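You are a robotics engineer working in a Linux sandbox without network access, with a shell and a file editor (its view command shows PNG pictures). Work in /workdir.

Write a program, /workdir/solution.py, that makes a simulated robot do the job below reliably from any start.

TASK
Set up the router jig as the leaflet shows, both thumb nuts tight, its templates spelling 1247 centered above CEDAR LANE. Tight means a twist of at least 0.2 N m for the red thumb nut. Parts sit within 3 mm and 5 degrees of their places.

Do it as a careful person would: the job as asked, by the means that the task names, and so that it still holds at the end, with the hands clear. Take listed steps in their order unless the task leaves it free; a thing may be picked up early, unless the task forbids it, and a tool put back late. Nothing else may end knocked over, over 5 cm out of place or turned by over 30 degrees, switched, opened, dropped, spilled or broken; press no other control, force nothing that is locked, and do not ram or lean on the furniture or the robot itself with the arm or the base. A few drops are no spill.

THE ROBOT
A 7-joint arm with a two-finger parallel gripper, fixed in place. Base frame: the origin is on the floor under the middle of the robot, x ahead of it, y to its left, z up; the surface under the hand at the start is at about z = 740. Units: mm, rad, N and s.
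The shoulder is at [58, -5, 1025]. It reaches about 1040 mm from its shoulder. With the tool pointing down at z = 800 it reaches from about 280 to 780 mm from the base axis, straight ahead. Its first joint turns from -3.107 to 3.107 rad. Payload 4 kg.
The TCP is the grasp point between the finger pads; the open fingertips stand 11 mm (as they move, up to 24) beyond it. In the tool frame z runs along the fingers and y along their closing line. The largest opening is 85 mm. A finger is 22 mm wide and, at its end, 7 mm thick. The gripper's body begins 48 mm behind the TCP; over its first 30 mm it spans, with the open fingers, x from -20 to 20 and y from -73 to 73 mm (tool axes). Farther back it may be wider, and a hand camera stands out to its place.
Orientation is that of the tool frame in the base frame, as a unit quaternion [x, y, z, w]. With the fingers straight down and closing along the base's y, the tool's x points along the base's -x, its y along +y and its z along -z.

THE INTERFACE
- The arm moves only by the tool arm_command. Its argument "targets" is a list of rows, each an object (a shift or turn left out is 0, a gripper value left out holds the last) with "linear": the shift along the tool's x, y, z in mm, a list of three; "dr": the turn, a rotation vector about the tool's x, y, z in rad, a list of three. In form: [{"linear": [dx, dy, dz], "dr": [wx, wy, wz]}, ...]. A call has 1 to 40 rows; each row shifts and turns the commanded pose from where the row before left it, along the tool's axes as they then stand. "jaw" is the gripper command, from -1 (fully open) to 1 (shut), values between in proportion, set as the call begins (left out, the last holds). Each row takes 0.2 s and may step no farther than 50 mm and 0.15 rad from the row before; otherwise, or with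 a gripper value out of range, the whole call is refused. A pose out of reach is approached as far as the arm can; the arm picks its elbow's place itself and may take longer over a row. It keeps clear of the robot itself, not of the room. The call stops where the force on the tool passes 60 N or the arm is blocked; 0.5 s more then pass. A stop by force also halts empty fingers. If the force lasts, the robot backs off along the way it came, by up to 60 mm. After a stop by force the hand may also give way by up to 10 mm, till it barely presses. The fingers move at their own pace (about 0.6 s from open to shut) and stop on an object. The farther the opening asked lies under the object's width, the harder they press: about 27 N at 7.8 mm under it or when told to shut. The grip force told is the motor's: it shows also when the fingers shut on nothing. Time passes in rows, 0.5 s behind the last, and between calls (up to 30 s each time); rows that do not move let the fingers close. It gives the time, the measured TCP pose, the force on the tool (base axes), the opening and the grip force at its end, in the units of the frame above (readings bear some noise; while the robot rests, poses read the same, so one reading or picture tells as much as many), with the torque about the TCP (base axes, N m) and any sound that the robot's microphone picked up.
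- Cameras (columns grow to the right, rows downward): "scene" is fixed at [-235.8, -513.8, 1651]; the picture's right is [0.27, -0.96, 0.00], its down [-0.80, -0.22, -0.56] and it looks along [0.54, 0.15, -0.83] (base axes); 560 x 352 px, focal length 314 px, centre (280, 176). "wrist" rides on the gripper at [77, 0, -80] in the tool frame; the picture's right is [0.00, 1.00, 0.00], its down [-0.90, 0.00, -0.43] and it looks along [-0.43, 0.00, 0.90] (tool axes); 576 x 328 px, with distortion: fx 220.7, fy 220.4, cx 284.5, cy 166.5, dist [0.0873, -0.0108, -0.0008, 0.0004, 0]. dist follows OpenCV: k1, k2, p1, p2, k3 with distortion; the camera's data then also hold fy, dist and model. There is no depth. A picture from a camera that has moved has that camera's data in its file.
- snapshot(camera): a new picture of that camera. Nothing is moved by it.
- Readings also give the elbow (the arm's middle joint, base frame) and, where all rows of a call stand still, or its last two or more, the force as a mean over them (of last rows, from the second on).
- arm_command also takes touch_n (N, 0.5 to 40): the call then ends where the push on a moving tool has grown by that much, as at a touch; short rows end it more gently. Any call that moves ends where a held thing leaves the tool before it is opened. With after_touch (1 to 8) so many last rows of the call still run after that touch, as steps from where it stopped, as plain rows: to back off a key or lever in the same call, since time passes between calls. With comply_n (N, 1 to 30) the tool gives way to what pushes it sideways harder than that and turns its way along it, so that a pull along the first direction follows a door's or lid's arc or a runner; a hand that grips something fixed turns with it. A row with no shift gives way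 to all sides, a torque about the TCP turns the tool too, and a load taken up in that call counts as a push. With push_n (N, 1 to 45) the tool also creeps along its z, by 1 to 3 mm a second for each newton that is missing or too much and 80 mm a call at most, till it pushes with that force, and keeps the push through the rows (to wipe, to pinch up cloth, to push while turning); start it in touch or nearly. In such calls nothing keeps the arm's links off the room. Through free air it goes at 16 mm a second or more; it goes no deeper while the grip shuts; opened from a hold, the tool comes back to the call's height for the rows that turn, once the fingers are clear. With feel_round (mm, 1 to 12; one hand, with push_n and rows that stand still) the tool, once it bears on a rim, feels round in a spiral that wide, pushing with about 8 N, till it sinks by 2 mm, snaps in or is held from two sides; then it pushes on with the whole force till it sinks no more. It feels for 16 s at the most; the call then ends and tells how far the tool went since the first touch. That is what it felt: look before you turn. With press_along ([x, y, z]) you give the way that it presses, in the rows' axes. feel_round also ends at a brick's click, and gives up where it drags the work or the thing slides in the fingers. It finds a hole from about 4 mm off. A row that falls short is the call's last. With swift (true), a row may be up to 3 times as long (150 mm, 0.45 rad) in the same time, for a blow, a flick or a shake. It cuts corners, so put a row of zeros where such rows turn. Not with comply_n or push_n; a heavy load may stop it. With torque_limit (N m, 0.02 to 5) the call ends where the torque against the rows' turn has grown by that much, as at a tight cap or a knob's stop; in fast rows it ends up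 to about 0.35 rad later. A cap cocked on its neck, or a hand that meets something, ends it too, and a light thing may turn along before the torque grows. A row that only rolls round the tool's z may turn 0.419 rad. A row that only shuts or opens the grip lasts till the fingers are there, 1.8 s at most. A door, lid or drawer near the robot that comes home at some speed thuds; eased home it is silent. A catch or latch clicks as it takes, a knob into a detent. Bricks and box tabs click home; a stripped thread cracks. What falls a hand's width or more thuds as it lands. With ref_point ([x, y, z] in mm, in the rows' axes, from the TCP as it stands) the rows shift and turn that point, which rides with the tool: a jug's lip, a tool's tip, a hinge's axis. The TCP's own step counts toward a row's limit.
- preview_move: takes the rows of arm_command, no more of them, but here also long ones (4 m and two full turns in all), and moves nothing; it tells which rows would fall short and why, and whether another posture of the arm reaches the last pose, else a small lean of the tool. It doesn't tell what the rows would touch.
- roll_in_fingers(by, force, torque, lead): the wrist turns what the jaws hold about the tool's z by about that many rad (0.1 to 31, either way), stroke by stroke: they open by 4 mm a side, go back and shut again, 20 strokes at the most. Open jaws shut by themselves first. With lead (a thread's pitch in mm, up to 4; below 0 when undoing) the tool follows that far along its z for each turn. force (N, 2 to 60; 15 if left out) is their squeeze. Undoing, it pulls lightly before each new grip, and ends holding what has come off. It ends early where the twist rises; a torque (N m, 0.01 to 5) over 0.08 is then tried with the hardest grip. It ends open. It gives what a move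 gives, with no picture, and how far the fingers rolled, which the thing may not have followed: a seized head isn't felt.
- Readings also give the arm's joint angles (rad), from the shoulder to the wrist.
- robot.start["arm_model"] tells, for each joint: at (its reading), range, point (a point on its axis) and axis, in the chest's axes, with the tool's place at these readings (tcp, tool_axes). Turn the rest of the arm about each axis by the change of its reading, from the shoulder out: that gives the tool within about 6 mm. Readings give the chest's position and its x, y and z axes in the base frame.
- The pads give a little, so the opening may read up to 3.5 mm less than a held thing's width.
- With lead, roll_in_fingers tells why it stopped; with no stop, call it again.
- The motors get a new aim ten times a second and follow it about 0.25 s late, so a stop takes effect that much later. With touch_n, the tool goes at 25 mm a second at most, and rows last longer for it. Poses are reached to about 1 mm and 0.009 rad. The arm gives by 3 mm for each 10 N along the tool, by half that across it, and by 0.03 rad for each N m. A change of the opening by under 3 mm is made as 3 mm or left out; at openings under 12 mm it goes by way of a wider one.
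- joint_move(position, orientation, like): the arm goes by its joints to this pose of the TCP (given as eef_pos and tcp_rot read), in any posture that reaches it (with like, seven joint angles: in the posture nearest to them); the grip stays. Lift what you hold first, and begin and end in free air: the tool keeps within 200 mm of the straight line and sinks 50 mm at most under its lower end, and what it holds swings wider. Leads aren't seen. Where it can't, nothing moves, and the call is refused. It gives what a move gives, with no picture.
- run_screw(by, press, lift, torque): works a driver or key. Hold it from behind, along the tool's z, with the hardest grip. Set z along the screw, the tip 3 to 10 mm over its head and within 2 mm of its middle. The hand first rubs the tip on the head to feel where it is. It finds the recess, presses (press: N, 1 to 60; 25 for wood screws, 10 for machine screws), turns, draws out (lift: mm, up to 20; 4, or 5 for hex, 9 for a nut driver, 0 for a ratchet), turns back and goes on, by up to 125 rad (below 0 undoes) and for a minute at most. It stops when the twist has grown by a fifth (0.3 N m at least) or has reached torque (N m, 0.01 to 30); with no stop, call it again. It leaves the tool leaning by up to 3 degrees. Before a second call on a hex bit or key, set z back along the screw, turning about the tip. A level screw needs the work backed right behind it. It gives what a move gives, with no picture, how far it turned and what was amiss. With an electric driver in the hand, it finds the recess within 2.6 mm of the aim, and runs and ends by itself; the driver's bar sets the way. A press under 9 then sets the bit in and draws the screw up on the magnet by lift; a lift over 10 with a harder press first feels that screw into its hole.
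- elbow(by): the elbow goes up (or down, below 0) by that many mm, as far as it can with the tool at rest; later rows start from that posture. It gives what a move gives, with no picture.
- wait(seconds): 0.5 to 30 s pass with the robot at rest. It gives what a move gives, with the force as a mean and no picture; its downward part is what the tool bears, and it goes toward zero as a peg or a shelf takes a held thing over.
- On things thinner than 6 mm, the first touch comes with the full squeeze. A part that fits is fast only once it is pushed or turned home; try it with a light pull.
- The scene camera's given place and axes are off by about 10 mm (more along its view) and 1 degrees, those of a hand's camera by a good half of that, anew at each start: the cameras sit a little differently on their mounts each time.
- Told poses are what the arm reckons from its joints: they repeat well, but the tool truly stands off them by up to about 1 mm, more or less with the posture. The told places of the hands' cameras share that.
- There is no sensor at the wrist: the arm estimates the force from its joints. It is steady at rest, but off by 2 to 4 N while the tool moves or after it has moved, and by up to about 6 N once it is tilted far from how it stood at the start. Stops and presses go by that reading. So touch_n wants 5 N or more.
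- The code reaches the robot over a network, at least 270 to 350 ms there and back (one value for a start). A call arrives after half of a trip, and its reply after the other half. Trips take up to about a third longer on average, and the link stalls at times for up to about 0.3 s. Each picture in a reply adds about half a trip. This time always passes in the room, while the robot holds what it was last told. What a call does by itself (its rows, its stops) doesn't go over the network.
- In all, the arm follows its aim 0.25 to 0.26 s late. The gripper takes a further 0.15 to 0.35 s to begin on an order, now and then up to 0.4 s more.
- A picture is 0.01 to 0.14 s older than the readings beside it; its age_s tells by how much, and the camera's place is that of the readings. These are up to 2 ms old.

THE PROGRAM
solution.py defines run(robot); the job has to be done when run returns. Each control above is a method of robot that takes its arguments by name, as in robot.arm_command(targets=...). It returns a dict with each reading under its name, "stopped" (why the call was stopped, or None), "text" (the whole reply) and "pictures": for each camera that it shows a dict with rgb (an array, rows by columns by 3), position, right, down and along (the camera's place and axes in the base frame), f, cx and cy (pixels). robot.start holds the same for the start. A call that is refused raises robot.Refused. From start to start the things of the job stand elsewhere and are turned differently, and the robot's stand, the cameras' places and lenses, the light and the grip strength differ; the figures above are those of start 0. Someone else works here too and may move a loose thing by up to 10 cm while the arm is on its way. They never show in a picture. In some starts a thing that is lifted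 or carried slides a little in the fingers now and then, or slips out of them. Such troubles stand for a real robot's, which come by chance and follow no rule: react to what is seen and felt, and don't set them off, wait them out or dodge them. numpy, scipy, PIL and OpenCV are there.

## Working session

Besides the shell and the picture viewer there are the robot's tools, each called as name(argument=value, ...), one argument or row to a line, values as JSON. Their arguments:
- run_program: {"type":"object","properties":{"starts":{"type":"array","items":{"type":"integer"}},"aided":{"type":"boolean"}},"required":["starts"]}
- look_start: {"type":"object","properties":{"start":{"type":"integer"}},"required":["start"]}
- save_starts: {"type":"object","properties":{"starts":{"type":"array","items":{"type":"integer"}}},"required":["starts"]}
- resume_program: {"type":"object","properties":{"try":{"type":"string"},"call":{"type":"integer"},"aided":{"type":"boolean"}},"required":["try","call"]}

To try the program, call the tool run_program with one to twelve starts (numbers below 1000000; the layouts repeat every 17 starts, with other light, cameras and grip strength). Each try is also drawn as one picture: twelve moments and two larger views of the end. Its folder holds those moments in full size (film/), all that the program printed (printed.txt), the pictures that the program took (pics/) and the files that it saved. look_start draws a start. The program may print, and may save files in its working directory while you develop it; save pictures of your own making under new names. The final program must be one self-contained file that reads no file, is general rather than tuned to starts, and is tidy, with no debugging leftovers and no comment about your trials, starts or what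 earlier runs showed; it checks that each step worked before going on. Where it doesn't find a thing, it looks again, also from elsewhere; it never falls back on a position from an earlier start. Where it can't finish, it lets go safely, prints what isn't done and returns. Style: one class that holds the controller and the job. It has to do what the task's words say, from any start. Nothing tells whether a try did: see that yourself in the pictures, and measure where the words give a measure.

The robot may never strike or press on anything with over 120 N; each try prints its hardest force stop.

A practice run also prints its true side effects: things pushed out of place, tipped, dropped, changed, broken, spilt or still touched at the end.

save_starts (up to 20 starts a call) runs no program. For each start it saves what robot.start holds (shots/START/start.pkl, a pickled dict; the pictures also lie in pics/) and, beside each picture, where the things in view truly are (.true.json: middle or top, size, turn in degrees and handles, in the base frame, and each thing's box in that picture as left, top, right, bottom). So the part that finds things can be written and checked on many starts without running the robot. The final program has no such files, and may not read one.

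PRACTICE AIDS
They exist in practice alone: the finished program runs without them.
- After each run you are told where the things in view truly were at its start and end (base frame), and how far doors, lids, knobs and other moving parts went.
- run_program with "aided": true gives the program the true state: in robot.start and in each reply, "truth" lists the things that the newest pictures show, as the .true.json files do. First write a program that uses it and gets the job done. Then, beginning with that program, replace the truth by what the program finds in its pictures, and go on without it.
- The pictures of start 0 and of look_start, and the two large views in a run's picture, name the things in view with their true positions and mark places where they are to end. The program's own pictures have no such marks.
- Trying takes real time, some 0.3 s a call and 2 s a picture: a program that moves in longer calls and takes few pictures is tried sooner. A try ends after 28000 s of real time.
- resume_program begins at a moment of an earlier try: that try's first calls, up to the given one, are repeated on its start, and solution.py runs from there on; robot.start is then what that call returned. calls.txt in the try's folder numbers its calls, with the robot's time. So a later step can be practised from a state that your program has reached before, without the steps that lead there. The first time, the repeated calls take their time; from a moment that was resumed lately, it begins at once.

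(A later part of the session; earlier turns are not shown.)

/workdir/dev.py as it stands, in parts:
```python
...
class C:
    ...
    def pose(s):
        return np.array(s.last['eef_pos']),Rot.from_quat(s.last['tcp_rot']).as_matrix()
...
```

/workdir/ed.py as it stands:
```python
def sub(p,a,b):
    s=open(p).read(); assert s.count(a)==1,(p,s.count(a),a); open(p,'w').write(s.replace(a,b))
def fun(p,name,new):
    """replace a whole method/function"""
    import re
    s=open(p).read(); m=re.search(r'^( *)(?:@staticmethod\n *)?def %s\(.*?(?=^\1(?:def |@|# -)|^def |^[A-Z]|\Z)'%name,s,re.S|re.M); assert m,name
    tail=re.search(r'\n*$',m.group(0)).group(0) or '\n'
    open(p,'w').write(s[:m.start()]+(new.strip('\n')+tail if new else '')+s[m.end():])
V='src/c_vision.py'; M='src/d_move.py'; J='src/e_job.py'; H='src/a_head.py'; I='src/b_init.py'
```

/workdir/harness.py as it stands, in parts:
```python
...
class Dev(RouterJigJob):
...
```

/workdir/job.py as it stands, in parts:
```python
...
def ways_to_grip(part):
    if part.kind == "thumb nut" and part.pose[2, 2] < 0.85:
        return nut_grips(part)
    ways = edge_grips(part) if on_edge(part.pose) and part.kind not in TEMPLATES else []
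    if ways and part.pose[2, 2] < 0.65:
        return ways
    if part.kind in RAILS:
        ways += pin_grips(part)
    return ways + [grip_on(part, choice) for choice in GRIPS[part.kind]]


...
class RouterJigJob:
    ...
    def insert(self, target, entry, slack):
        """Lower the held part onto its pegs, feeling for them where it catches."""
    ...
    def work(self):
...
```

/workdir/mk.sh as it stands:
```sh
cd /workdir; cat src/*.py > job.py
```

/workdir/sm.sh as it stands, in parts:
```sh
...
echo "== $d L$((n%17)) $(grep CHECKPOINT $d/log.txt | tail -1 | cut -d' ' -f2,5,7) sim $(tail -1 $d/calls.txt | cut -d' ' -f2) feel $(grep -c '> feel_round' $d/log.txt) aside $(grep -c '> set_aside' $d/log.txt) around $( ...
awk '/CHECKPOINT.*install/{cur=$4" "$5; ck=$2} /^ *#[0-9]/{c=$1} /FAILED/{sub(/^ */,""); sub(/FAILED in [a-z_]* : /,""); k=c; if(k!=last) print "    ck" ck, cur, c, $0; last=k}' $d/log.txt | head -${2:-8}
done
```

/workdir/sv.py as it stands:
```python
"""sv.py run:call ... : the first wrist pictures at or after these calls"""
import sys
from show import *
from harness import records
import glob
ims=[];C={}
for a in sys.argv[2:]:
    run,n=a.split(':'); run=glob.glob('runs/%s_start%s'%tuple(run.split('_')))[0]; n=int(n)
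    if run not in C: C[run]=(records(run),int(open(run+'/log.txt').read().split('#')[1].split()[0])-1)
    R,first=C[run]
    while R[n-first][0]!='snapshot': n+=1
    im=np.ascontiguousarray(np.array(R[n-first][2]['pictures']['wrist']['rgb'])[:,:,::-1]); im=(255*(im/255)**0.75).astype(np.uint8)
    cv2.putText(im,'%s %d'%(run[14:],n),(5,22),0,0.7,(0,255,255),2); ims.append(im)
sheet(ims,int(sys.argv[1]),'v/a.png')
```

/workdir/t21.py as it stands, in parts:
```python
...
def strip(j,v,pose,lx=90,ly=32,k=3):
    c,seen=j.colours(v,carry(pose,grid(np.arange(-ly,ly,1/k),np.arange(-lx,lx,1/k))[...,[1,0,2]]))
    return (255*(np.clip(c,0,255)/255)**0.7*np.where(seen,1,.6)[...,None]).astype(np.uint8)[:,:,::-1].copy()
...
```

run_program(
  starts=[300,301,303,305,306,307,308,310,311,312],
)

```text
start 300: the program ran to its end; ended at 714 s after 144 calls; force stops 0; side effects: none; picture: runs/032_start300/film.png
truly, at the start (base frame, mm): router jig bed middle [483.0, 78.0, 775.0], turned -90.0 degrees; narrow pin rail middle [248.0, 78.0, 764.0], turned -90.0 degrees; wide pin rail middle [299.0, 78.0, 764.0], turned -90.0 degrees; narrow pin rail middle [350.0, 78.0, 764.0], turned -90.0 degrees; clamp bar middle [578.0, 414.0, 751.0], turned -7.0 degrees; clamp bar middle [554.0, -282.0, 753.0], turned -179.0 degrees; number one template middle [390.0, 433.0, 753.0], turned -90.0 degrees; number two template middle [352.0, -218.0, 753.0], turned 167.0 degrees; number four template middle [281.0, 369.0, 753.0], turned 55.0 degrees; number seven template middle [398.0, -344.0, 753.0], turned -89.0 degrees; letter c template middle [316.0, -285.0, 753.0], turned -89.0 degrees; letter e template middle [274.0, 527.0, 753.0], turned -163.0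 degrees; letter d template middle [480.0, -223.0, 753.0], turned -89.0 degrees; letter a template middle [518.0, 523.0, 753.0], turned 177.0 degrees; letter r template middle [285.0, -222.0, 753.0], turned 176.0 degrees; letter l template middle [308.0, 433.0, 753.0], turned -90.0 degrees
truly, at the end (base frame, mm): router jig bed middle [483.0, 78.0, 775.0], turned -90.0 degrees; narrow pin rail middle [248.0, 78.0, 764.0], turned -90.0 degrees; wide pin rail middle [292.0, 86.0, 761.0], turned -90.0 degrees; narrow pin rail middle [350.0, 78.0, 764.0], turned -90.0 degrees; clamp bar middle [578.0, 414.0, 751.0], turned -7.0 degrees; clamp bar middle [554.0, -282.0, 753.0], turned -179.0 degrees; number one template middle [390.0, 433.0, 753.0], turned -90.0 degrees; number two template middle [352.0, -218.0, 753.0], turned 167.0 degrees; number four template middle [281.0, 369.0, 753.0], turned 55.0 degrees; letter c template middle [316.0, -285.0, 753.0], turned -89.0 degrees; letter e template middle [274.0, 527.0, 753.0], turned -163.0 degrees; letter a template middle [518.0, 523.0, 753.0], turned 177.0 degrees; letter r template middle [285.0, -222.0, 753.0], turned 176.0 degrees; letter l template middle [308.0, 433.0, 753.0], turned -90.0 degrees; letter n template middle [350.0, 497.0, 753.0], turned 180.0 degrees; letter e template middle [278.0, -350.0, 753.0], turned 70.0 degrees
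STEPFAIL wide rail None it is nowhere to be seen
Stopped, as it is nowhere to be seen. Not done: wide rail, narrow rail, narrow rail, clamp bar, clamp bar.

start 301: the program ran to its end; ended at 1650 s after 581 calls; force stops 0; side effects: none; picture: runs/032_start301/film.png
truly, at the start (base frame, mm): router jig bed middle [483.0, -22.0, 775.0], turned -90.0 degrees; narrow pin rail middle [258.0, -36.0, 764.0], turned -90.0 degrees; wide pin rail middle [308.0, -36.0, 764.0], turned -90.0 degrees; narrow pin rail middle [360.0, -36.0, 764.0], turned -90.0 degrees; clamp bar middle [560.0, 357.0, 753.0], turned -159.0 degrees; clamp bar middle [546.0, -377.0, 753.0], turned -180.0 degrees; number one template middle [390.0, 333.0, 753.0], turned -90.0 degrees; number two template middle [390.0, -317.0, 753.0], turned -90.0 degrees; number four template middle [304.0, 249.0, 753.0], turned -144.0 degrees; number seven template middle [390.0, -437.0, 753.0], turned -90.0 degrees; letter c template middle [308.0, -377.0, 753.0], turned -90.0 degrees; letter e template middle [308.0, 393.0, 753.0], turned -90.0 degrees; letter d template middle [473.0, -317.0, 753.0], turned -90.0 degrees; letter a template middle [473.0, 273.0, 753.0], turned -90.0 degrees; letter r template middle [291.0, -322.0, 753.0], turned 111.0 degrees; letter l template middle [308.0, 333.0, 753.0], turned -90.0 degrees
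truly, at the end (base frame, mm): router jig bed middle [483.0, -22.0, 775.0], turned -90.0 degrees; narrow pin rail middle [424.0, -21.0, 787.0], turned -90.0 degrees; wide pin rail middle [483.0, -22.0, 787.0], turned -90.0 degrees; narrow pin rail middle [543.0, -22.0, 787.0], turned -90.0 degrees; clamp bar middle [530.0, 220.0, 745.0], turned -90.0 degrees; clamp bar middle [482.0, 183.0, 794.0], turned -90.0 degrees; number one template middle [390.0, 333.0, 753.0], turned -90.0 degrees; number two template middle [390.0, -317.0, 753.0], turned -90.0 degrees; number four template middle [304.0, 249.0, 753.0], turned -144.0 degrees; number seven template middle [390.0, -437.0, 753.0], turned -90.0 degrees; letter c template middle [308.0, -377.0, 753.0], turned -90.0 degrees; letter e template middle [308.0, 393.0, 753.0], turned -90.0 degrees; letter d template middle [473.0, -317.0, 753.0], turned -90.0 degrees; letter a template middle [473.0, 273.0, 753.0], turned -90.0 degrees; letter r template middle [291.0, -322.0, 753.0], turned 111.0 degrees; letter l template middle [308.0, 333.0, 753.0], turned -90.0 degrees
STEPFAIL clamp bar None the fingers met something
Stopped, as the fingers met something. Not done: clamp bar.

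start 303: the program ran to its end; ended at 820 s after 358 calls; force stops 0; side effects: none; picture: runs/032_start303/film.png
truly, at the start (base frame, mm): router jig bed middle [467.0, -357.0, 775.0], turned -135.0 degrees; narrow pin rail middle [312.0, -179.0, 764.0], turned -134.0 degrees; wide pin rail middle [349.0, -215.0, 764.0], turned -134.0 degrees; narrow pin rail middle [385.0, -250.0, 764.0], turned -134.0 degrees; clamp bar middle [763.0, -151.0, 753.0], turned 135.0 degrees; clamp bar middle [222.0, -713.0, 753.0], turned -67.0 degrees; number one template middle [653.0, -40.0, 753.0], turned -135.0 degrees; number two template middle [193.0, -500.0, 753.0], turned -135.0 degrees; number four template middle [552.0, -25.0, 753.0], turned -135.0 degrees; number seven template middle [108.0, -585.0, 753.0], turned -135.0 degrees; letter c template middle [93.0, -484.0, 753.0], turned -135.0 degrees; letter e template middle [625.0, 86.0, 753.0], turned -129.0 degrees; letter d template middle [233.0, -564.0, 753.0], turned 89.0 degrees; letter a template middle [669.0, -141.0, 753.0], turned -135.0 degrees; letter r template middle [135.0, -442.0, 753.0], turned -135.0 degrees; letter l template middle [595.0, 18.0, 753.0], turned -135.0 degrees
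truly, at the end (base frame, mm): router jig bed middle [467.0, -357.0, 775.0], turned -135.0 degrees; narrow pin rail middle [425.0, -315.0, 787.0], turned -135.0 degrees; wide pin rail middle [468.0, -357.0, 787.0], turned -135.0 degrees; narrow pin rail middle [509.0, -399.0, 787.0], turned -135.0 degrees; clamp bar middle [613.0, -213.0, 794.0], turned -135.0 degrees; number one template middle [653.0, -40.0, 753.0], turned -135.0 degrees; number two template middle [193.0, -500.0, 753.0], turned -135.0 degrees; number four template middle [552.0, -25.0, 753.0], turned -135.0 degrees; number seven template middle [108.0, -585.0, 753.0], turned -135.0 degrees; letter c template middle [93.0, -484.0, 753.0], turned -135.0 degrees; letter e template middle [625.0, 86.0, 753.0], turned -129.0 degrees; letter d template middle [233.0, -564.0, 753.0], turned 89.0 degrees; letter a template middle [669.0, -141.0, 753.0], turned -135.0 degrees; letter r template middle [135.0, -442.0, 753.0], turned -135.0 degrees; letter l template middle [595.0, 18.0, 753.0], turned -135.0 degrees; letter a template middle [151.0, -542.0, 753.0], turned -135.0 degrees
STEPFAIL clamp bar None it is nowhere to be seen
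Stopped, as it is nowhere to be seen. Not done: clamp bar.

start 305: the program ran to its end; ended at 995 s after 531 calls; force stops 0; side effects: none; picture: runs/032_start305/film.png
truly, at the start (base frame, mm): router jig bed middle [538.0, -357.0, 775.0], turned -135.0 degrees; narrow pin rail middle [372.0, -191.0, 764.0], turned -135.0 degrees; wide pin rail middle [408.0, -227.0, 764.0], turned -135.0 degrees; narrow pin rail middle [510.0, -216.0, 762.0], turned -136.0 degrees; clamp bar middle [834.0, -151.0, 753.0], turned 135.0 degrees; clamp bar middle [369.0, -671.0, 749.0], turned 135.0 degrees; number one template middle [723.0, -40.0, 753.0], turned -135.0 degrees; number two template middle [264.0, -504.0, 753.0], turned -137.0 degrees; number four template middle [597.0, -44.0, 753.0], turned 46.0 degrees; number seven template middle [175.0, -609.0, 753.0], turned -138.0 degrees; letter c template middle [164.0, -486.0, 753.0], turned -137.0 degrees; letter e template middle [744.0, 89.0, 750.0], turned -148.0 degrees; letter d template middle [314.0, -586.0, 753.0], turned -64.0 degrees; letter a template middle [740.0, -141.0, 753.0], turned -135.0 degrees; letter r template middle [207.0, -445.0, 753.0], turned -137.0 degrees; letter l template middle [650.0, 69.0, 753.0], turned -117.0 degrees
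truly, at the end (base frame, mm): router jig bed middle [538.0, -357.0, 775.0], turned -135.0 degrees; narrow pin rail middle [496.0, -315.0, 787.0], turned -135.0 degrees; wide pin rail middle [539.0, -357.0, 787.0], turned -135.0 degrees; narrow pin rail middle [581.0, -399.0, 787.0], turned -135.0 degrees; clamp bar middle [684.0, -212.0, 794.0], turned -135.0 degrees; clamp bar middle [365.0, -535.0, 745.0], turned 47.0 degrees; number one template middle [723.0, -40.0, 753.0], turned -135.0 degrees; number two template middle [264.0, -504.0, 753.0], turned -137.0 degrees; number four template middle [597.0, -44.0, 753.0], turned 46.0 degrees; number seven template middle [175.0, -609.0, 753.0], turned -138.0 degrees; letter c template middle [164.0, -486.0, 753.0], turned -137.0 degrees; letter e template middle [744.0, 89.0, 750.0], turned -148.0 degrees; letter d template middle [314.0, -586.0, 753.0], turned -64.0 degrees; letter a template middle [740.0, -141.0, 753.0], turned -134.0 degrees; letter r template middle [207.0, -445.0, 753.0], turned -137.0 degrees; letter l template middle [650.0, 69.0, 753.0], turned -117.0 degrees
STEPFAIL clamp bar None the fingers met something
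Stopped, as the fingers met something. Not done: clamp bar.

start 306: the program ran to its end; ended at 517 s after 219 calls; force stops 0; side effects: none; picture: runs/032_start306/film.png
truly, at the start (base frame, mm): router jig bed middle [397.0, -357.0, 775.0], turned -135.0 degrees; narrow pin rail middle [230.0, -191.0, 764.0], turned -135.0 degrees; wide pin rail middle [266.0, -227.0, 764.0], turned -135.0 degrees; narrow pin rail middle [303.0, -263.0, 764.0], turned -135.0 degrees; clamp bar middle [692.0, -151.0, 753.0], turned 135.0 degrees; clamp bar middle [186.0, -658.0, 753.0], turned 137.0 degrees; number one template middle [582.0, -40.0, 753.0], turned -135.0 degrees; number two template middle [113.0, -508.0, 753.0], turned -133.0 degrees; number four template middle [455.0, -37.0, 753.0], turned 155.0 degrees; number seven template middle [31.0, -596.0, 753.0], turned -133.0 degrees; letter c template middle [29.0, -500.0, 753.0], turned 46.0 degrees; letter e template middle [566.0, 60.0, 753.0], turned -135.0 degrees; letter d template middle [153.0, -594.0, 753.0], turned -78.0 degrees; letter a template middle [598.0, -142.0, 753.0], turned -135.0 degrees; letter r template middle [53.0, -452.0, 753.0], turned -133.0 degrees; letter l template middle [487.0, 57.0, 751.0], turned -159.0 degrees
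truly, at the end (base frame, mm): router jig bed middle [397.0, -357.0, 775.0], turned -135.0 degrees; narrow pin rail middle [230.0, -191.0, 764.0], turned -135.0 degrees; wide pin rail middle [360.0, -322.0, 801.0], turned -135.0 degrees; narrow pin rail middle [303.0, -263.0, 764.0], turned -135.0 degrees; clamp bar middle [692.0, -151.0, 753.0], turned 135.0 degrees; clamp bar middle [186.0, -658.0, 753.0], turned 137.0 degrees; number one template middle [582.0, -40.0, 753.0], turned -135.0 degrees; number two template middle [113.0, -508.0, 753.0], turned -133.0 degrees; number four template middle [455.0, -37.0, 753.0], turned 155.0 degrees; number seven template middle [31.0, -596.0, 753.0], turned -133.0 degrees; letter c template middle [29.0, -500.0, 753.0], turned 46.0 degrees; letter e template middle [566.0, 60.0, 753.0], turned -135.0 degrees; letter d template middle [153.0, -594.0, 753.0], turned -78.0 degrees; letter a template middle [598.0, -142.0, 753.0], turned -135.0 degrees; letter r template middle [53.0, -452.0, 753.0], turned -133.0 degrees; letter l template middle [487.0, 57.0, 751.0], turned -159.0 degrees
STEPFAIL wide rail None the arm does not reach it
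Stopped, as the arm does not reach it. Not done: wide rail, narrow rail, narrow rail, clamp bar, clamp bar.

start 307: the program ran to its end; ended at 998 s after 488 calls; force stops 0; side effects: none; picture: runs/032_start307/film.png
truly, at the start (base frame, mm): router jig bed middle [483.0, 78.0, 775.0], turned -90.0 degrees; narrow pin rail middle [258.0, 82.0, 764.0], turned -90.0 degrees; wide pin rail middle [309.0, 83.0, 764.0], turned -90.0 degrees; narrow pin rail middle [360.0, 83.0, 764.0], turned -90.0 degrees; clamp bar middle [554.0, 541.0, 752.0], turned -177.0 degrees; clamp bar middle [546.0, -288.0, 753.0], turned 178.0 degrees; number one template middle [390.0, 433.0, 753.0], turned -90.0 degrees; number two template middle [406.0, -222.0, 753.0], turned 97.0 degrees; number four template middle [308.0, 373.0, 753.0], turned -90.0 degrees; number seven template middle [504.0, -293.0, 753.0], turned -4.0 degrees; letter c template middle [299.0, -243.0, 753.0], turned -158.0 degrees; letter e template middle [289.0, 537.0, 751.0], turned -66.0 degrees; letter d template middle [475.0, -225.0, 753.0], turned -92.0 degrees; letter a template middle [473.0, 373.0, 753.0], turned -90.0 degrees; letter r template middle [381.0, -347.0, 753.0], turned -57.0 degrees; letter l template middle [308.0, 433.0, 753.0], turned -90.0 degrees
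truly, at the end (base frame, mm): router jig bed middle [483.0, 78.0, 775.0], turned -90.0 degrees; narrow pin rail middle [423.0, 78.0, 787.0], turned -90.0 degrees; wide pin rail middle [483.0, 79.0, 787.0], turned -90.0 degrees; narrow pin rail middle [543.0, 79.0, 787.0], turned -90.0 degrees; clamp bar middle [508.0, 325.0, 745.0], turned -89.0 degrees; clamp bar middle [546.0, -288.0, 753.0], turned 178.0 degrees; number one template middle [390.0, 433.0, 753.0], turned -90.0 degrees; number two template middle [406.0, -222.0, 753.0], turned 97.0 degrees; number four template middle [308.0, 373.0, 753.0], turned -90.0 degrees; number seven template middle [504.0, -293.0, 753.0], turned -4.0 degrees; letter c template middle [299.0, -243.0, 753.0], turned -158.0 degrees; letter e template middle [289.0, 537.0, 751.0], turned -66.0 degrees; letter d template middle [475.0, -225.0, 753.0], turned -92.0 degrees; letter a template middle [473.0, 373.0, 753.0], turned -90.0 degrees; letter r template middle [381.0, -347.0, 753.0], turned -57.0 degrees; letter l template middle [308.0, 433.0, 753.0], turned -90.0 degrees
STEPFAIL clamp bar None the fingers met something
Stopped, as the fingers met something. Not done: clamp bar, clamp bar.

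start 308: the program ran to its end; ended at 1363 s after 593 calls; force stops 0; side effects: none; picture: runs/032_start308/film.png
truly, at the start (base frame, mm): router jig bed middle [397.0, -428.0, 775.0], turned -135.0 degrees; narrow pin rail middle [365.0, -125.0, 763.0], turned 44.0 degrees; wide pin rail middle [273.0, -281.0, 764.0], turned -138.0 degrees; narrow pin rail middle [307.0, -319.0, 764.0], turned -138.0 degrees; clamp bar middle [692.0, -221.0, 753.0], turned 135.0 degrees; clamp bar middle [159.0, -782.0, 753.0], turned -162.0 degrees; number one template middle [582.0, -111.0, 753.0], turned -135.0 degrees; number two template middle [108.0, -562.0, 753.0], turned -131.0 degrees; number four template middle [482.0, -96.0, 753.0], turned -135.0 degrees; number seven template middle [77.0, -687.0, 753.0], turned 60.0 degrees; letter c template middle [7.0, -554.0, 753.0], turned -131.0 degrees; letter e template middle [594.0, 20.0, 752.0], turned -90.0 degrees; letter d template middle [142.0, -631.0, 753.0], turned 129.0 degrees; letter a template middle [598.0, -212.0, 753.0], turned -135.0 degrees; letter r template middle [46.0, -509.0, 753.0], turned -131.0 degrees; letter l template middle [524.0, -53.0, 753.0], turned -135.0 degrees
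truly, at the end (base frame, mm): router jig bed middle [397.0, -428.0, 775.0], turned -135.0 degrees; narrow pin rail middle [355.0, -385.0, 787.0], turned 45.0 degrees; wide pin rail middle [397.0, -428.0, 787.0], turned -135.0 degrees; narrow pin rail middle [439.0, -470.0, 787.0], turned -135.0 degrees; clamp bar middle [599.0, -294.0, 752.0], turned 32.0 degrees; clamp bar middle [542.0, -283.0, 794.0], turned -135.0 degrees; number one template middle [582.0, -111.0, 753.0], turned -135.0 degrees; number two template middle [108.0, -562.0, 753.0], turned -131.0 degrees; number four template middle [482.0, -96.0, 753.0], turned -135.0 degrees; number seven template middle [77.0, -687.0, 753.0], turned 60.0 degrees; letter c template middle [7.0, -554.0, 753.0], turned -131.0 degrees; letter e template middle [594.0, 20.0, 752.0], turned -90.0 degrees; letter d template middle [142.0, -631.0, 753.0], turned 129.0 degrees; letter a template middle [599.0, -211.0, 753.0], turned -133.0 degrees; letter r template middle [46.0, -509.0, 753.0], turned -131.0 degrees; letter l template middle [524.0, -53.0, 753.0], turned -135.0 degrees
STEPFAIL clamp bar None a move was stopped: the arm fell short
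Stopped, as a move was stopped: the arm fell short. Not done: clamp bar.

start 310: the program ran to its end; ended at 932 s after 344 calls; force stops 0; side effects: none; picture: runs/032_start310/film.png
truly, at the start (base frame, mm): router jig bed middle [483.0, 78.0, 775.0], turned -90.0 degrees; narrow pin rail middle [258.0, 64.0, 764.0], turned -91.0 degrees; wide pin rail middle [309.0, 64.0, 764.0], turned -91.0 degrees; narrow pin rail middle [360.0, 63.0, 764.0], turned -91.0 degrees; clamp bar middle [550.0, 499.0, 753.0], turned 172.0 degrees; clamp bar middle [546.0, -277.0, 753.0], turned -180.0 degrees; number one template middle [390.0, 433.0, 753.0], turned -90.0 degrees; number two template middle [358.0, -208.0, 753.0], turned 171.0 degrees; number four template middle [308.0, 373.0, 753.0], turned -90.0 degrees; number seven template middle [390.0, -337.0, 753.0], turned -90.0 degrees; letter c template middle [287.0, -258.0, 753.0], turned -116.0 degrees; letter e template middle [260.0, 490.0, 753.0], turned -75.0 degrees; letter d template middle [471.0, -286.0, 753.0], turned -74.0 degrees; letter a template middle [520.0, 342.0, 753.0], turned -100.0 degrees; letter r template middle [462.0, -210.0, 753.0], turned 33.0 degrees; letter l template middle [308.0, 433.0, 753.0], turned -90.0 degrees
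truly, at the end (base frame, mm): router jig bed middle [483.0, 78.0, 775.0], turned -90.0 degrees; narrow pin rail middle [423.0, 79.0, 787.0], turned -90.0 degrees; wide pin rail middle [484.0, 79.0, 787.0], turned -90.0 degrees; narrow pin rail middle [543.0, 79.0, 787.0], turned -90.0 degrees; clamp bar middle [505.0, 313.0, 752.0], turned -91.0 degrees; clamp bar middle [484.0, 283.0, 794.0], turned -90.0 degrees; number one template middle [390.0, 433.0, 753.0], turned -90.0 degrees; number two template middle [358.0, -208.0, 753.0], turned 171.0 degrees; number four template middle [308.0, 373.0, 753.0], turned -90.0 degrees; number seven template middle [390.0, -337.0, 753.0], turned -90.0 degrees; letter c template middle [287.0, -258.0, 753.0], turned -116.0 degrees; letter e template middle [260.0, 490.0, 753.0], turned -75.0 degrees; letter d template middle [471.0, -286.0, 753.0], turned -74.0 degrees; letter a template middle [520.0, 336.0, 752.0], turned -90.0 degrees; letter r template middle [462.0, -210.0, 753.0], turned 33.0 degrees; letter l template middle [308.0, 433.0, 753.0], turned -90.0 degrees
STEPFAIL clamp bar None it is nowhere to be seen
Stopped, as it is nowhere to be seen. Not done: clamp bar.

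start 311: the program ran to its end; ended at 852 s after 343 calls; force stops 0; side effects: none; picture: runs/032_start311/film.png
truly, at the start (base frame, mm): router jig bed middle [361.0, -393.0, 775.0], turned -135.0 degrees; narrow pin rail middle [194.0, -239.0, 764.0], turned -134.0 degrees; wide pin rail middle [231.0, -275.0, 764.0], turned -134.0 degrees; narrow pin rail middle [268.0, -311.0, 764.0], turned -134.0 degrees; clamp bar middle [657.0, -186.0, 753.0], turned 135.0 degrees; clamp bar middle [132.0, -753.0, 753.0], turned 44.0 degrees; number one template middle [547.0, -76.0, 753.0], turned -135.0 degrees; number two template middle [189.0, -653.0, 753.0], turned 7.0 degrees; number four template middle [446.0, -60.0, 753.0], turned -135.0 degrees; number seven template middle [27.0, -672.0, 753.0], turned -28.0 degrees; letter c template middle [-14.0, -520.0, 753.0], turned -135.0 degrees; letter e template middle [530.0, 43.0, 753.0], turned 93.0 degrees; letter d template middle [146.0, -594.0, 753.0], turned -135.0 degrees; letter a template middle [552.0, -174.0, 753.0], turned -74.0 degrees; letter r template middle [29.0, -477.0, 753.0], turned -135.0 degrees; letter l template middle [468.0, 0.0, 753.0], turned 42.0 degrees
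truly, at the end (base frame, mm): router jig bed middle [361.0, -392.0, 775.0], turned -135.0 degrees; narrow pin rail middle [319.0, -350.0, 787.0], turned -135.0 degrees; wide pin rail middle [362.0, -392.0, 787.0], turned -135.0 degrees; narrow pin rail middle [404.0, -434.0, 787.0], turned -135.0 degrees; clamp bar middle [507.0, -248.0, 794.0], turned 45.0 degrees; number one template middle [547.0, -76.0, 753.0], turned -135.0 degrees; number two template middle [189.0, -653.0, 753.0], turned 7.0 degrees; number four template middle [446.0, -60.0, 753.0], turned -135.0 degrees; number seven template middle [27.0, -672.0, 753.0], turned -28.0 degrees; letter c template middle [-14.0, -520.0, 753.0], turned -135.0 degrees; letter e template middle [530.0, 43.0, 753.0], turned 93.0 degrees; letter d template middle [146.0, -594.0, 753.0], turned -135.0 degrees; letter a template middle [552.0, -173.0, 753.0], turned -74.0 degrees; letter r template middle [29.0, -477.0, 753.0], turned -135.0 degrees; letter l template middle [468.0, 0.0, 753.0], turned 42.0 degrees; letter a template middle [44.0, -578.0, 753.0], turned -135.0 degrees
STEPFAIL clamp bar None it is nowhere to be seen
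Stopped, as it is nowhere to be seen. Not done: clamp bar.

start 312: the program ran to its end; ended at 1058 s after 399 calls; force stops 0; side effects: none; picture: runs/032_start312/film.png
truly, at the start (base frame, mm): router jig bed middle [413.0, -365.0, 775.0], turned -135.0 degrees; narrow pin rail middle [213.0, -198.0, 764.0], turned -136.0 degrees; wide pin rail middle [248.0, -234.0, 764.0], turned -136.0 degrees; narrow pin rail middle [284.0, -271.0, 764.0], turned -136.0 degrees; clamp bar middle [755.0, -112.0, 753.0], turned -74.0 degrees; clamp bar middle [190.0, -653.0, 753.0], turned 135.0 degrees; number one template middle [582.0, -40.0, 753.0], turned -135.0 degrees; number two template middle [122.0, -500.0, 753.0], turned -135.0 degrees; number four template middle [432.0, -32.0, 751.0], turned 40.0 degrees; number seven template middle [0.0, -561.0, 753.0], turned -126.0 degrees; letter c template middle [22.0, -484.0, 753.0], turned -135.0 degrees; letter e template middle [561.0, 107.0, 753.0], turned 131.0 degrees; letter d template middle [50.0, -620.0, 753.0], turned 148.0 degrees; letter a template middle [598.0, -142.0, 753.0], turned -135.0 degrees; letter r template middle [64.0, -442.0, 753.0], turned -135.0 degrees; letter l template middle [482.0, 18.0, 753.0], turned 175.0 degrees
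truly, at the end (base frame, mm): router jig bed middle [413.0, -365.0, 775.0], turned -135.0 degrees; narrow pin rail middle [370.0, -323.0, 787.0], turned -135.0 degrees; wide pin rail middle [414.0, -365.0, 787.0], turned -135.0 degrees; narrow pin rail middle [456.0, -407.0, 787.0], turned -135.0 degrees; clamp bar middle [558.0, -220.0, 794.0], turned -135.0 degrees; clamp bar middle [269.0, -510.0, 794.0], turned -135.0 degrees; number one template middle [582.0, -40.0, 753.0], turned -135.0 degrees; number two template middle [122.0, -500.0, 753.0], turned -135.0 degrees; number four template middle [432.0, -32.0, 751.0], turned 40.0 degrees; number seven template middle [0.0, -561.0, 753.0], turned -126.0 degrees; letter c template middle [22.0, -484.0, 753.0], turned -135.0 degrees; letter e template middle [561.0, 107.0, 753.0], turned 131.0 degrees; letter d template middle [50.0, -620.0, 753.0], turned 148.0 degrees; letter a template middle [598.0, -142.0, 753.0], turned -135.0 degrees; letter r template middle [64.0, -442.0, 753.0], turned -135.0 degrees; letter l template middle [482.0, 18.0, 753.0], turned 175.0 degrees
The jig is set up: 1247 above CEDAR LANE, both nuts tight.
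```

```bash
cd /workdir; for n in 301 303 305 307 308 310 311 300 306; do echo == $n; awk '/DROP/{s=""} {s=s "\n" $0} END{print s}' runs/032_start$n/log.txt | awk '/^ *#[0-9]/{c=$1} /DROP|< locate|< plan|FAILED in (pick|approach|set_aside|recover|plan)|> draw_in|< release/{print c, $0}' | sed -E 's/ +/ /g; s/ opening=([0-9]+).00 / o\1 /; s/ target.*//; s/FAILED in [a-z_]* : //' | head -11 | cut -c1-130; done
```

```text
== 301
 DROP clamp bar None (-244.25 27.52 57.97 yaw 116.36 pitch -0.05 roll 0.06) v 61
#200 < locate (354.21 63.08 -21.51 yaw -180.00 pitch -0.01 roll -0.00)
#200 < plan <hold=(-0.00 -0.00 15.30 y180.00 t180.00) opening=32 depth=8.50 cost=0.21
#217 < release <clamp bar (482.87 182.60 800.02 y-179.89 t0.22)> 
#221 < locate (-193.97 -7.17 13.75 yaw 122.01 pitch -0.01 roll 0.01)
#262 < locate (-241.63 46.49 -29.10 yaw 89.94 pitch -0.00 roll 0.01)
#262 < plan <hold=(35.41 1.18 18.63 y178.44 t151.22) opening=32 depth=7.04 cost=43.87
#268 the fingers met something
#280 < locate (-242.19 46.76 -29.92 yaw 89.93 pitch 0.00 roll 15.78)
#280 < plan <hold=(0.00 2.23 17.26 y180.00 t174.27) opening=33 depth=5.23 cost=42.90
#285 the fingers met something
== 303
 DROP clamp bar None (252.79 45.20 61.34 yaw -112.46 pitch -2.98 roll -1.89) v 139
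== 305
 DROP clamp bar None (210.38 6.27 57.46 yaw -94.61 pitch 0.01 roll 0.01) v 1
#279 < locate (200.57 -20.90 -24.74 yaw 145.13 pitch 0.01 roll -0.01)
#279 < plan <hold=(0.00 1.05 16.04 y180.00 t177.14) opening=28 depth=7.14 cost=30.69
#284 the fingers met something
#293 < locate (248.59 2.46 -29.21 yaw -88.00 pitch -0.01 roll -8.15)
#293 < plan <hold=(32.16 2.45 19.47 y177.91 t159.18) opening=29 depth=5.43 cost=32.48
#299 the fingers met something
#308 < locate (247.86 2.85 -29.15 yaw -88.02 pitch 0.00 roll 0.01)
#308 < plan <hold=(0.00 1.05 16.04 y180.00 t177.14) opening=28 depth=7.14 cost=36.99
#313 the fingers met something
#322 < locate (248.08 2.74 -29.28 yaw -88.00 pitch 0.00 roll -7.55)
== 307
 DROP clamp bar None (-240.53 21.18 60.11 yaw -101.93 pitch 2.29 roll 1.44) v 117
#215 < locate (-247.87 24.94 -27.48 yaw 90.70 pitch 0.01 roll -0.04)
#215 < plan <hold=(0.00 1.05 16.04 y0.00 t177.14) opening=28 depth=7.14 cost=31.97
#220 the fingers met something
#229 < locate (-247.86 24.51 -28.36 yaw 90.89 pitch 0.00 roll -0.04)
#229 < plan <hold=(28.73 1.14 17.80 y-0.58 t168.19) opening=28 depth=7.14 cost=36.36
#234 the fingers met something
#244 < locate (-247.86 24.43 -27.90 yaw 90.93 pitch -0.00 roll 0.99)
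#244 < plan <hold=(-4.73 1.14 17.80 y0.58 t168.19) opening=28 depth=7.14 cost=38.65
#249 the fingers met something
#258 < locate (-247.99 24.50 -28.37 yaw 90.80 pitch -0.00 roll 18.89)
== 308
 DROP clamp bar None (-251.31 29.79 57.90 yaw 118.94 pitch -0.03 roll 0.02) v 86
#259 < locate (418.32 82.67 -21.65 yaw -117.27 pitch -0.00 roll -0.00)
#259 < plan <hold=(4.73 -0.00 17.07 y180.00 t168.54) opening=32 depth=8.50 cost=2.09
#275 < release <clamp bar (541.54 -282.57 799.21 y134.70 t0.64)> 
#279 < locate (-205.18 0.13 20.19 yaw -90.30 pitch 0.00 roll -0.00)
#321 < locate (-245.23 47.71 -19.46 yaw -90.41 pitch -0.02 roll 14.97)
#321 < plan <hold=(-0.00 -0.00 17.57 y180.00 t180.00) opening=28 depth=6.23 cost=18.70
#327 the fingers met something
#337 < locate (-245.44 48.60 -18.21 yaw -90.55 pitch -0.02 roll 16.41)
#337 < plan <hold=(-0.00 -0.00 17.83 y180.00 t180.00) opening=28 depth=5.97 cost=23.19
#343 the fingers met something
== 310
 DROP clamp bar None (-222.29 11.83 57.88 yaw 95.89 pitch 0.02 roll -0.03) v 57
#280 < locate (354.77 63.38 -21.57 yaw 179.95 pitch -0.02 roll 0.00)
#280 < plan <hold=(-0.00 -0.00 15.30 y180.00 t180.00) opening=32 depth=8.50 cost=0.24
#297 < release <clamp bar (482.91 283.21 800.79 y179.94 t0.34)> 
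#301 < locate (-204.68 1.07 21.00 yaw -89.98 pitch 0.00 roll -0.01)
== 311
 DROP clamp bar None (-206.68 1.21 57.02 yaw 91.11 pitch 0.00 roll -0.00) v 108
#277 < locate (366.99 120.91 -28.04 yaw -148.28 pitch 0.01 roll -0.00)
#277 < plan <hold=(8.16 -0.00 17.73 y180.00 t159.95) opening=32 depth=8.50 cost=3.12
#296 < release <clamp bar (505.33 -247.13 799.32 y134.85 t0.27)> 
#300 < locate (-196.42 -72.70 50.45 yaw -107.60 pitch 23.84 roll -0.10)
== 300
 DROP wide rail None (-7.26 -128.31 58.81 yaw -0.03 pitch 0.06 roll 0.12) v 143
#73 < locate (1.51 -249.73 -12.88 yaw -0.05 pitch 0.04 roll 0.01)
#73 < plan <hold=(-7.59 1.12 17.46 y1.05 t159.75) opening=51 depth=6.09 cost=7.47
#77 it is not seen under the hand
== 306
 DROP wide rail None (1.03 -52.35 58.73 yaw 180.00 pitch 0.02 roll 0.00) v 25
#74 < locate (-0.36 -49.53 24.37 yaw 179.96 pitch 0.34 roll 52.09)
#74 the arm does not reach it
#82 < locate (69.32 -86.72 24.51 yaw 155.70 pitch -5.68 roll -7.43)
#82 the arm does not reach it
#90 < locate (-0.03 -49.50 23.99 yaw 179.98 pitch 0.39 roll 51.38)
#90 the arm does not reach it
#98 < locate (221.75 4.94 15.53 yaw -99.23 pitch 0.00 roll 0.01)
#98 the arm does not reach it
#106 < locate (0.91 -49.71 23.99 yaw 179.91 pitch 0.03 roll 50.50)
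#106 the arm does not reach it
```

```bash
cd /workdir && for n in 301 303 305 307 308 310 311 300 306; do awk '/^ *#[0-9]/{c=substr($1,2)} /DROP/{d=c} END{printf "032_%s:%d ", n, d+3}' n=$n runs/032_start$n/log.txt; done > /tmp/a; cat /tmp/a; python sv.py 3 $(cat /tmp/a) && python -c "
import cv2; a=cv2.imread('v/a.png'); print(a.shape)"
```

```text
032_301:191 032_303:310 032_305:248 032_307:206 032_308:250 032_310:271 032_311:268 032_300:62 032_306:63 (984, 1728, 3)
```

View /workdir/v/a.png

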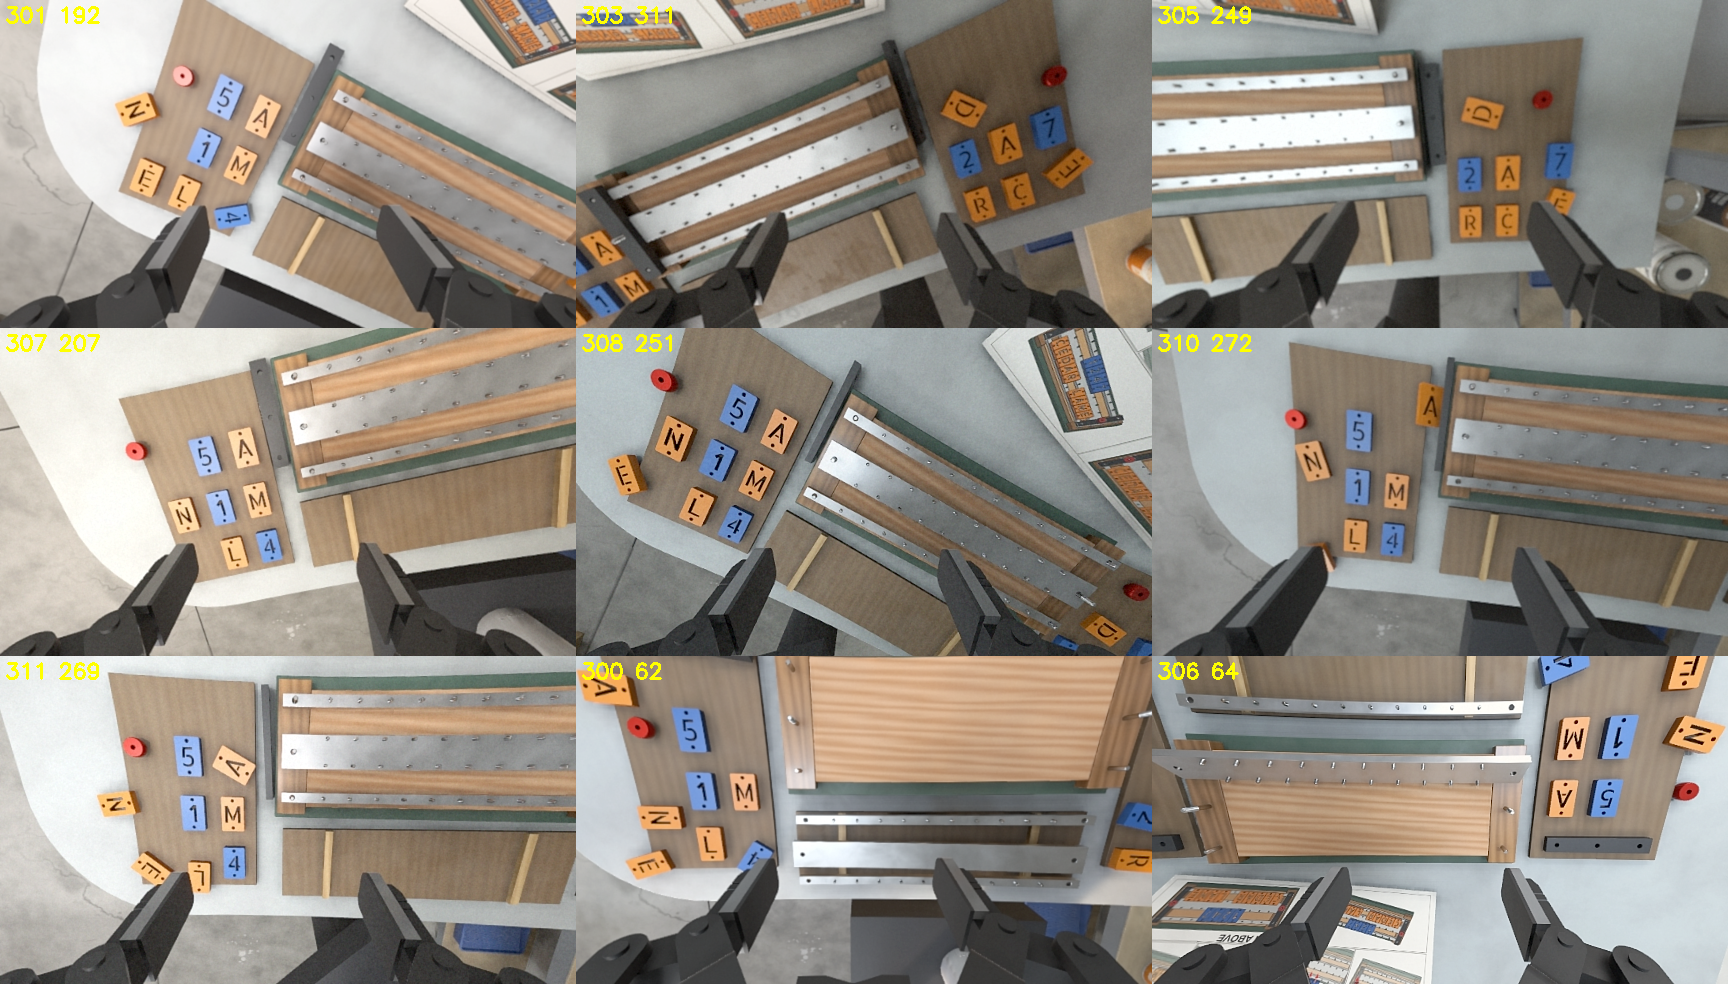

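```bash
cd /workdir && cat > t51.py <<'E'
import glob,re,collections
picks=collections.Counter(); out=[]
for f in sorted(glob.glob('runs/0*_start*/log.txt')):
    L=open(f).read().split('\n'); kind=None; since=0; t0=0; last=''
    for i,l in enumerate(L):
        m=re.search(r'> pick \[<([a-z ]+?)( [A-Z0-9])? \(',l)
        if m: kind=m.group(1); picks[kind]+=1; calls=[]
        m=re.match(r' *#(\d+) (\d+)s (\S+)',l)
        if m and kind: calls.append(m.group(3).replace('arm_command','ac')); num=m.group(1)
        if 'held thing left' in l and 'TEXT' in l:
            if any('DROP' in x for x in L[i:i+4]): continue
            nxt=[x.strip()[:70] for x in L[i:i+400] if re.search('< locate|nowhere',x)][:1]
            out.append('%s #%s %s after %s | %s | %s'%(f[5:-8],num,kind,' '.join(calls[-5:]),re.search(r'row \d+|$',l).group(0),nxt))
print(picks); 
for o in out:
    if 'rail' in o or 'bar' in o or 'nut' in o: print(o[:210])
print(len(out))
E
python t51.py
```

```text
Counter({'narrow rail': 303, 'letter': 289, 'clamp bar': 186, 'digit': 146, 'wide rail': 137, 'thumb nut': 101, 'back': 34})
020_start100 #177 clamp bar after ac[2] ac[6] ac[1] | row 1 | ['< locate   (-204.93 -0.39 18.79 yaw -90.25 pitch -1.74 roll 0.02)']
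022_start102 #279 thumb nut after ac[3] ac[2] ac[6] ac[1] ac[5] | row 4 | ['< locate   (-206.32 1.86 37.66 yaw -168.05 pitch 14.85 roll -0.01)']
022_start102 #295 thumb nut after ac[3] ac[2] ac[6] ac[1] ac[5] | row 5 | ['< locate   (-204.06 2.95 35.16 yaw 14.37 pitch 10.02 roll 0.01)']
022_start102 #311 thumb nut after ac[2] ac[2] ac[6] ac[1] ac[5] | row 5 | ['< locate   (-204.55 4.11 36.28 yaw 78.62 pitch 14.15 roll 0.03)']
022_start102 #325 thumb nut after ac[4] ac[2] ac[6] ac[1] ac[5] | row 5 | ['< locate   (-205.68 -0.47 38.40 yaw -160.77 pitch 20.20 roll -0.01)']
022_start102 #342 thumb nut after ac[2] ac[6] ac[1] ac[5] ac[6] | row 1 | ['< locate   (-203.23 1.47 27.27 yaw -151.53 pitch 11.14 roll 179.98)']
022_start102 #360 thumb nut after ac[2] ac[6] ac[1] ac[5] ac[3] | row 2 | ['< locate   (-204.31 0.77 36.64 yaw 85.91 pitch 11.82 roll 0.03)']
022_start102 #387 thumb nut after ac[1] ac[2] ac[6] ac[1] ac[5] | row 5 | ['< locate   (-202.75 -1.57 37.78 yaw -4.14 pitch 15.60 roll 0.00)']
022_start102 #405 thumb nut after ac[2] ac[6] ac[1] ac[5] ac[5] | row 1 | ['< locate   (-204.22 -0.60 35.58 yaw 2.50 pitch 0.05 roll 0.00)']
022_start102 #430 thumb nut after ac[3] ac[2] ac[6] ac[1] ac[5] | row 4 | ['< locate   (-205.60 -0.60 38.97 yaw -130.19 pitch 23.28 roll -0.03)']
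022_start102 #446 thumb nut after ac[3] ac[2] ac[6] ac[1] ac[5] | row 5 | ['< locate   (-202.30 0.42 38.76 yaw -15.81 pitch 14.32 roll -0.01)']
022_start102 #461 thumb nut after ac[1] ac[2] ac[6] ac[1] ac[5] | row 5 | ['< locate   (-203.59 0.09 35.53 yaw 45.16 pitch 0.03 roll 0.02)']
022_start103 #202 thumb nut after ac[4] ac[2] ac[6] ac[1] | row 1 | ['< locate   (-205.56 -4.87 45.08 yaw -160.23 pitch 18.73 roll -0.01)']
022_start103 #214 thumb nut after ac[4] ac[2] ac[6] ac[1] | row 1 | ['< locate   (-205.10 -3.21 44.07 yaw -141.10 pitch 16.72 roll -0.01)']
022_start103 #228 thumb nut after ac[1] ac[2] ac[6] ac[1] ac[5] | row 5 | ['< locate   (-202.20 -4.69 43.20 yaw -54.47 pitch 28.14 roll -0.01)']
022_start103 #245 thumb nut after ac[1] ac[2] ac[6] ac[1] ac[5] | row 5 | ['< locate   (-210.26 -2.72 43.24 yaw -178.74 pitch 27.36 roll -0.01)']
022_start105 #83 narrow rail after ac[2] ac[6] ac[1] ac[7] ac[9] | row 6 | ['< locate   (4.05 -32.07 11.27 yaw 0.21 pitch 0.00 roll 0.00)']
022_start105 #266 clamp bar after ac[4] ac[2] ac[6] ac[1] ac[8] | row 6 | ['< locate   (370.30 99.99 -22.59 yaw 162.55 pitch 3.76 roll 10.10)']
022_start105 #361 thumb nut after joint_move ac[1] ac[2] ac[6] ac[1] | row 1 | ['< locate   (-205.06 0.61 35.53 yaw -168.07 pitch 0.00 roll -0.00)']
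022_start118 #187 clamp bar after ac[6] ac[1] ac[8] ac[6] joint_move |  | ['FAILED in install : it is nowhere to be seen']
022_start128 #355 thumb nut after ac[1] ac[2] ac[6] ac[1] ac[5] | row 5 | ['< locate   (204.03 -1.66 28.27 yaw -35.20 pitch 13.70 roll 179.99)']
022_start128 #382 thumb nut after ac[1] ac[2] ac[6] ac[1] ac[5] | row 5 | ['< locate   (203.55 -4.00 37.63 yaw 165.22 pitch 15.35 roll 0.01)']
022_start128 #397 thumb nut after ac[4] ac[2] ac[6] ac[1] ac[5] | row 5 | ['< locate   (204.89 -5.89 35.71 yaw -33.85 pitch 6.74 roll -0.01)']
022_start128 #413 thumb nut after ac[1] ac[2] ac[6] ac[1] ac[5] | row 5 | ['< locate   (203.83 -7.48 35.49 yaw -17.39 pitch 0.02 roll -0.01)']
022_start128 #429 thumb nut after ac[1] ac[2] ac[6] ac[1] ac[5] | row 5 | ['< locate   (204.15 -10.16 36.01 yaw -39.69 pitch 9.56 roll -0.01)']
022_start128 #445 thumb nut after ac[1] ac[2] ac[6] ac[1] ac[5] | row 5 | ['< locate   (203.32 -11.97 35.07 yaw -23.71 pitch 3.87 roll -0.01)']
022_start128 #461 thumb nut after ac[1] ac[2] ac[6] ac[1] ac[5] | row 5 | ['< locate   (201.40 -12.16 38.78 yaw 145.54 pitch 20.01 roll 0.01)']
022_start128 #477 thumb nut after ac[1] ac[2] ac[6] ac[1] ac[5] | row 5 | ['< locate   (201.79 -12.73 27.93 yaw -37.83 pitch 13.89 roll 179.99)']
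022_start128 #506 thumb nut after ac[1] ac[2] ac[6] ac[1] ac[5] | row 5 | ['< locate   (203.05 -17.40 36.53 yaw -13.24 pitch 9.17 roll -0.01)']
022_start128 #522 thumb nut after ac[1] ac[2] ac[6] ac[1] ac[5] | row 5 | ['< locate   (201.34 -20.27 35.67 yaw -52.57 pitch 5.96 roll -0.01)']
022_start128 #538 thumb nut after ac[1] ac[2] ac[6] ac[1] ac[5] | row 5 | ['< locate   (200.60 -22.89 37.75 yaw -83.26 pitch 16.28 roll -0.00)']
022_start128 #554 thumb nut after ac[1] ac[2] ac[6] ac[1] ac[5] | row 5 | ['< locate   (199.95 -23.90 35.33 yaw -18.11 pitch 0.01 roll -0.01)']
022_start128 #569 thumb nut after ac[1] ac[2] ac[6] ac[1] ac[5] | row 5 | ['< locate   (199.38 -26.81 35.40 yaw -79.14 pitch 2.59 roll -0.00)']
022_start128 #585 thumb nut after ac[1] ac[2] ac[6] ac[1] ac[5] | row 5 | ['< locate   (197.74 -28.29 39.33 yaw 115.21 pitch 19.61 roll 0.00)']
022_start128 #600 thumb nut after ac[1] ac[2] ac[6] ac[1] ac[5] | row 5 | ['< locate   (198.83 -31.10 35.46 yaw -31.19 pitch 7.66 roll -0.01)']
022_start128 #614 thumb nut after ac[2] ac[2] ac[6] ac[1] ac[5] | row 5 | []
023_start202 #57 wide rail after ac[2] ac[6] ac[1] ac[4] ac[12] | row 12 | ['< locate   (-0.07 0.06 11.42 yaw -179.83 pitch 0.03 roll -0.00)']
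024_start344 #246 clamp bar after ac[2] ac[6] ac[1] ac[4] ac[5] | row 5 | ['< locate   (-212.70 0.14 34.91 yaw 91.13 pitch 0.02 roll -49.17)']
024_start345 #410 narrow rail after ac[15] ac[1] ac[5] ac[3] joint_move |  | ['< locate   (-87.80 -23.37 -21.25 yaw 152.85 pitch -9.51 roll -24.56)']
029_start382 #82 narrow rail after ac[1] ac[4] ac[13] | row 11 | ['< locate   (16.21 -227.79 -12.16 yaw 178.74 pitch -0.03 roll -0.00)']
030_start311 #127 narrow rail after ac[1] ac[4] ac[16] | row 3 | ['< locate   (8.70 -226.85 -11.97 yaw 0.89 pitch 0.01 roll 0.01)']
031_start300 #112 narrow rail after ac[1] ac[4] ac[5] | row 5 | ['< locate   (0.73 -133.21 -15.43 yaw -179.84 pitch -0.02 roll -0.01)']
032_start308 #77 narrow rail after ac[1] ac[4] ac[10] | row 9 | ['< locate   (136.83 -59.96 18.05 yaw 179.09 pitch 15.98 roll 18.62)']
032_start312 #83 wide rail after ac[1] ac[4] ac[12] | row 3 | ['< locate   (-61.70 -164.14 -73.15 yaw -171.24 pitch -15.93 roll 8.81)']
032_start312 #106 wide rail after ac[1] ac[4] ac[13] ac[15] | row 1 | ['< locate   (24.16 -231.82 -15.71 yaw 142.90 pitch -12.96 roll 30.42)']
55
```

```bash
cd /workdir && python - <<'E'
from ed import *
sub(H,"    if ways and part.pose[2, 2] < 0.65:","    if ways and part.pose[2, 2] < 0.4:")
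E
sh mk.sh; rm -rf src_v3; cp -r src src_v3; cp job.py job_v3.py
cat > solution.py <<'E'
import sys; sys.path.insert(0,'/workdir')
from harness import *
def run(robot):
    j=Dev(robot); j.work()
E
python cases.py 032_301:188 032_303:307 032_305:245 032_307:203 032_308:247 032_310:268 032_311:265 032_300:59 032_306:60; ls cases | tr '\n' ' '; df -h /workdir | tail -1; du -sh runs
```

```text
300_157.pkl 300_59.pkl 301_151.pkl 301_188.pkl 302_60.pkl 303_201.pkl 303_307.pkl 304_58.pkl 305_245.pkl 305_264.pkl 306_188.pkl 306_60.pkl 307_203.pkl 307_457.pkl 308_247.pkl 308_54.pkl 309_58.pkl 310_133.pkl 310_268.pkl 311_106.pkl 311_265.pkl 340_124.pkl 342_220.pkl 347_82.pkl 348_215.pkl 351_58.pkl 353_162.pkl 354_114.pkl 359_495.pkl 362_243.pkl 364_715.pkl 368_677.pkl 369_390.pkl 370_318.pkl 371_222.pkl 376_212.pkl 382_82.pkl flipped_at.pk /dev/vda        252G   15G   67G  19% /
12G	runs
```

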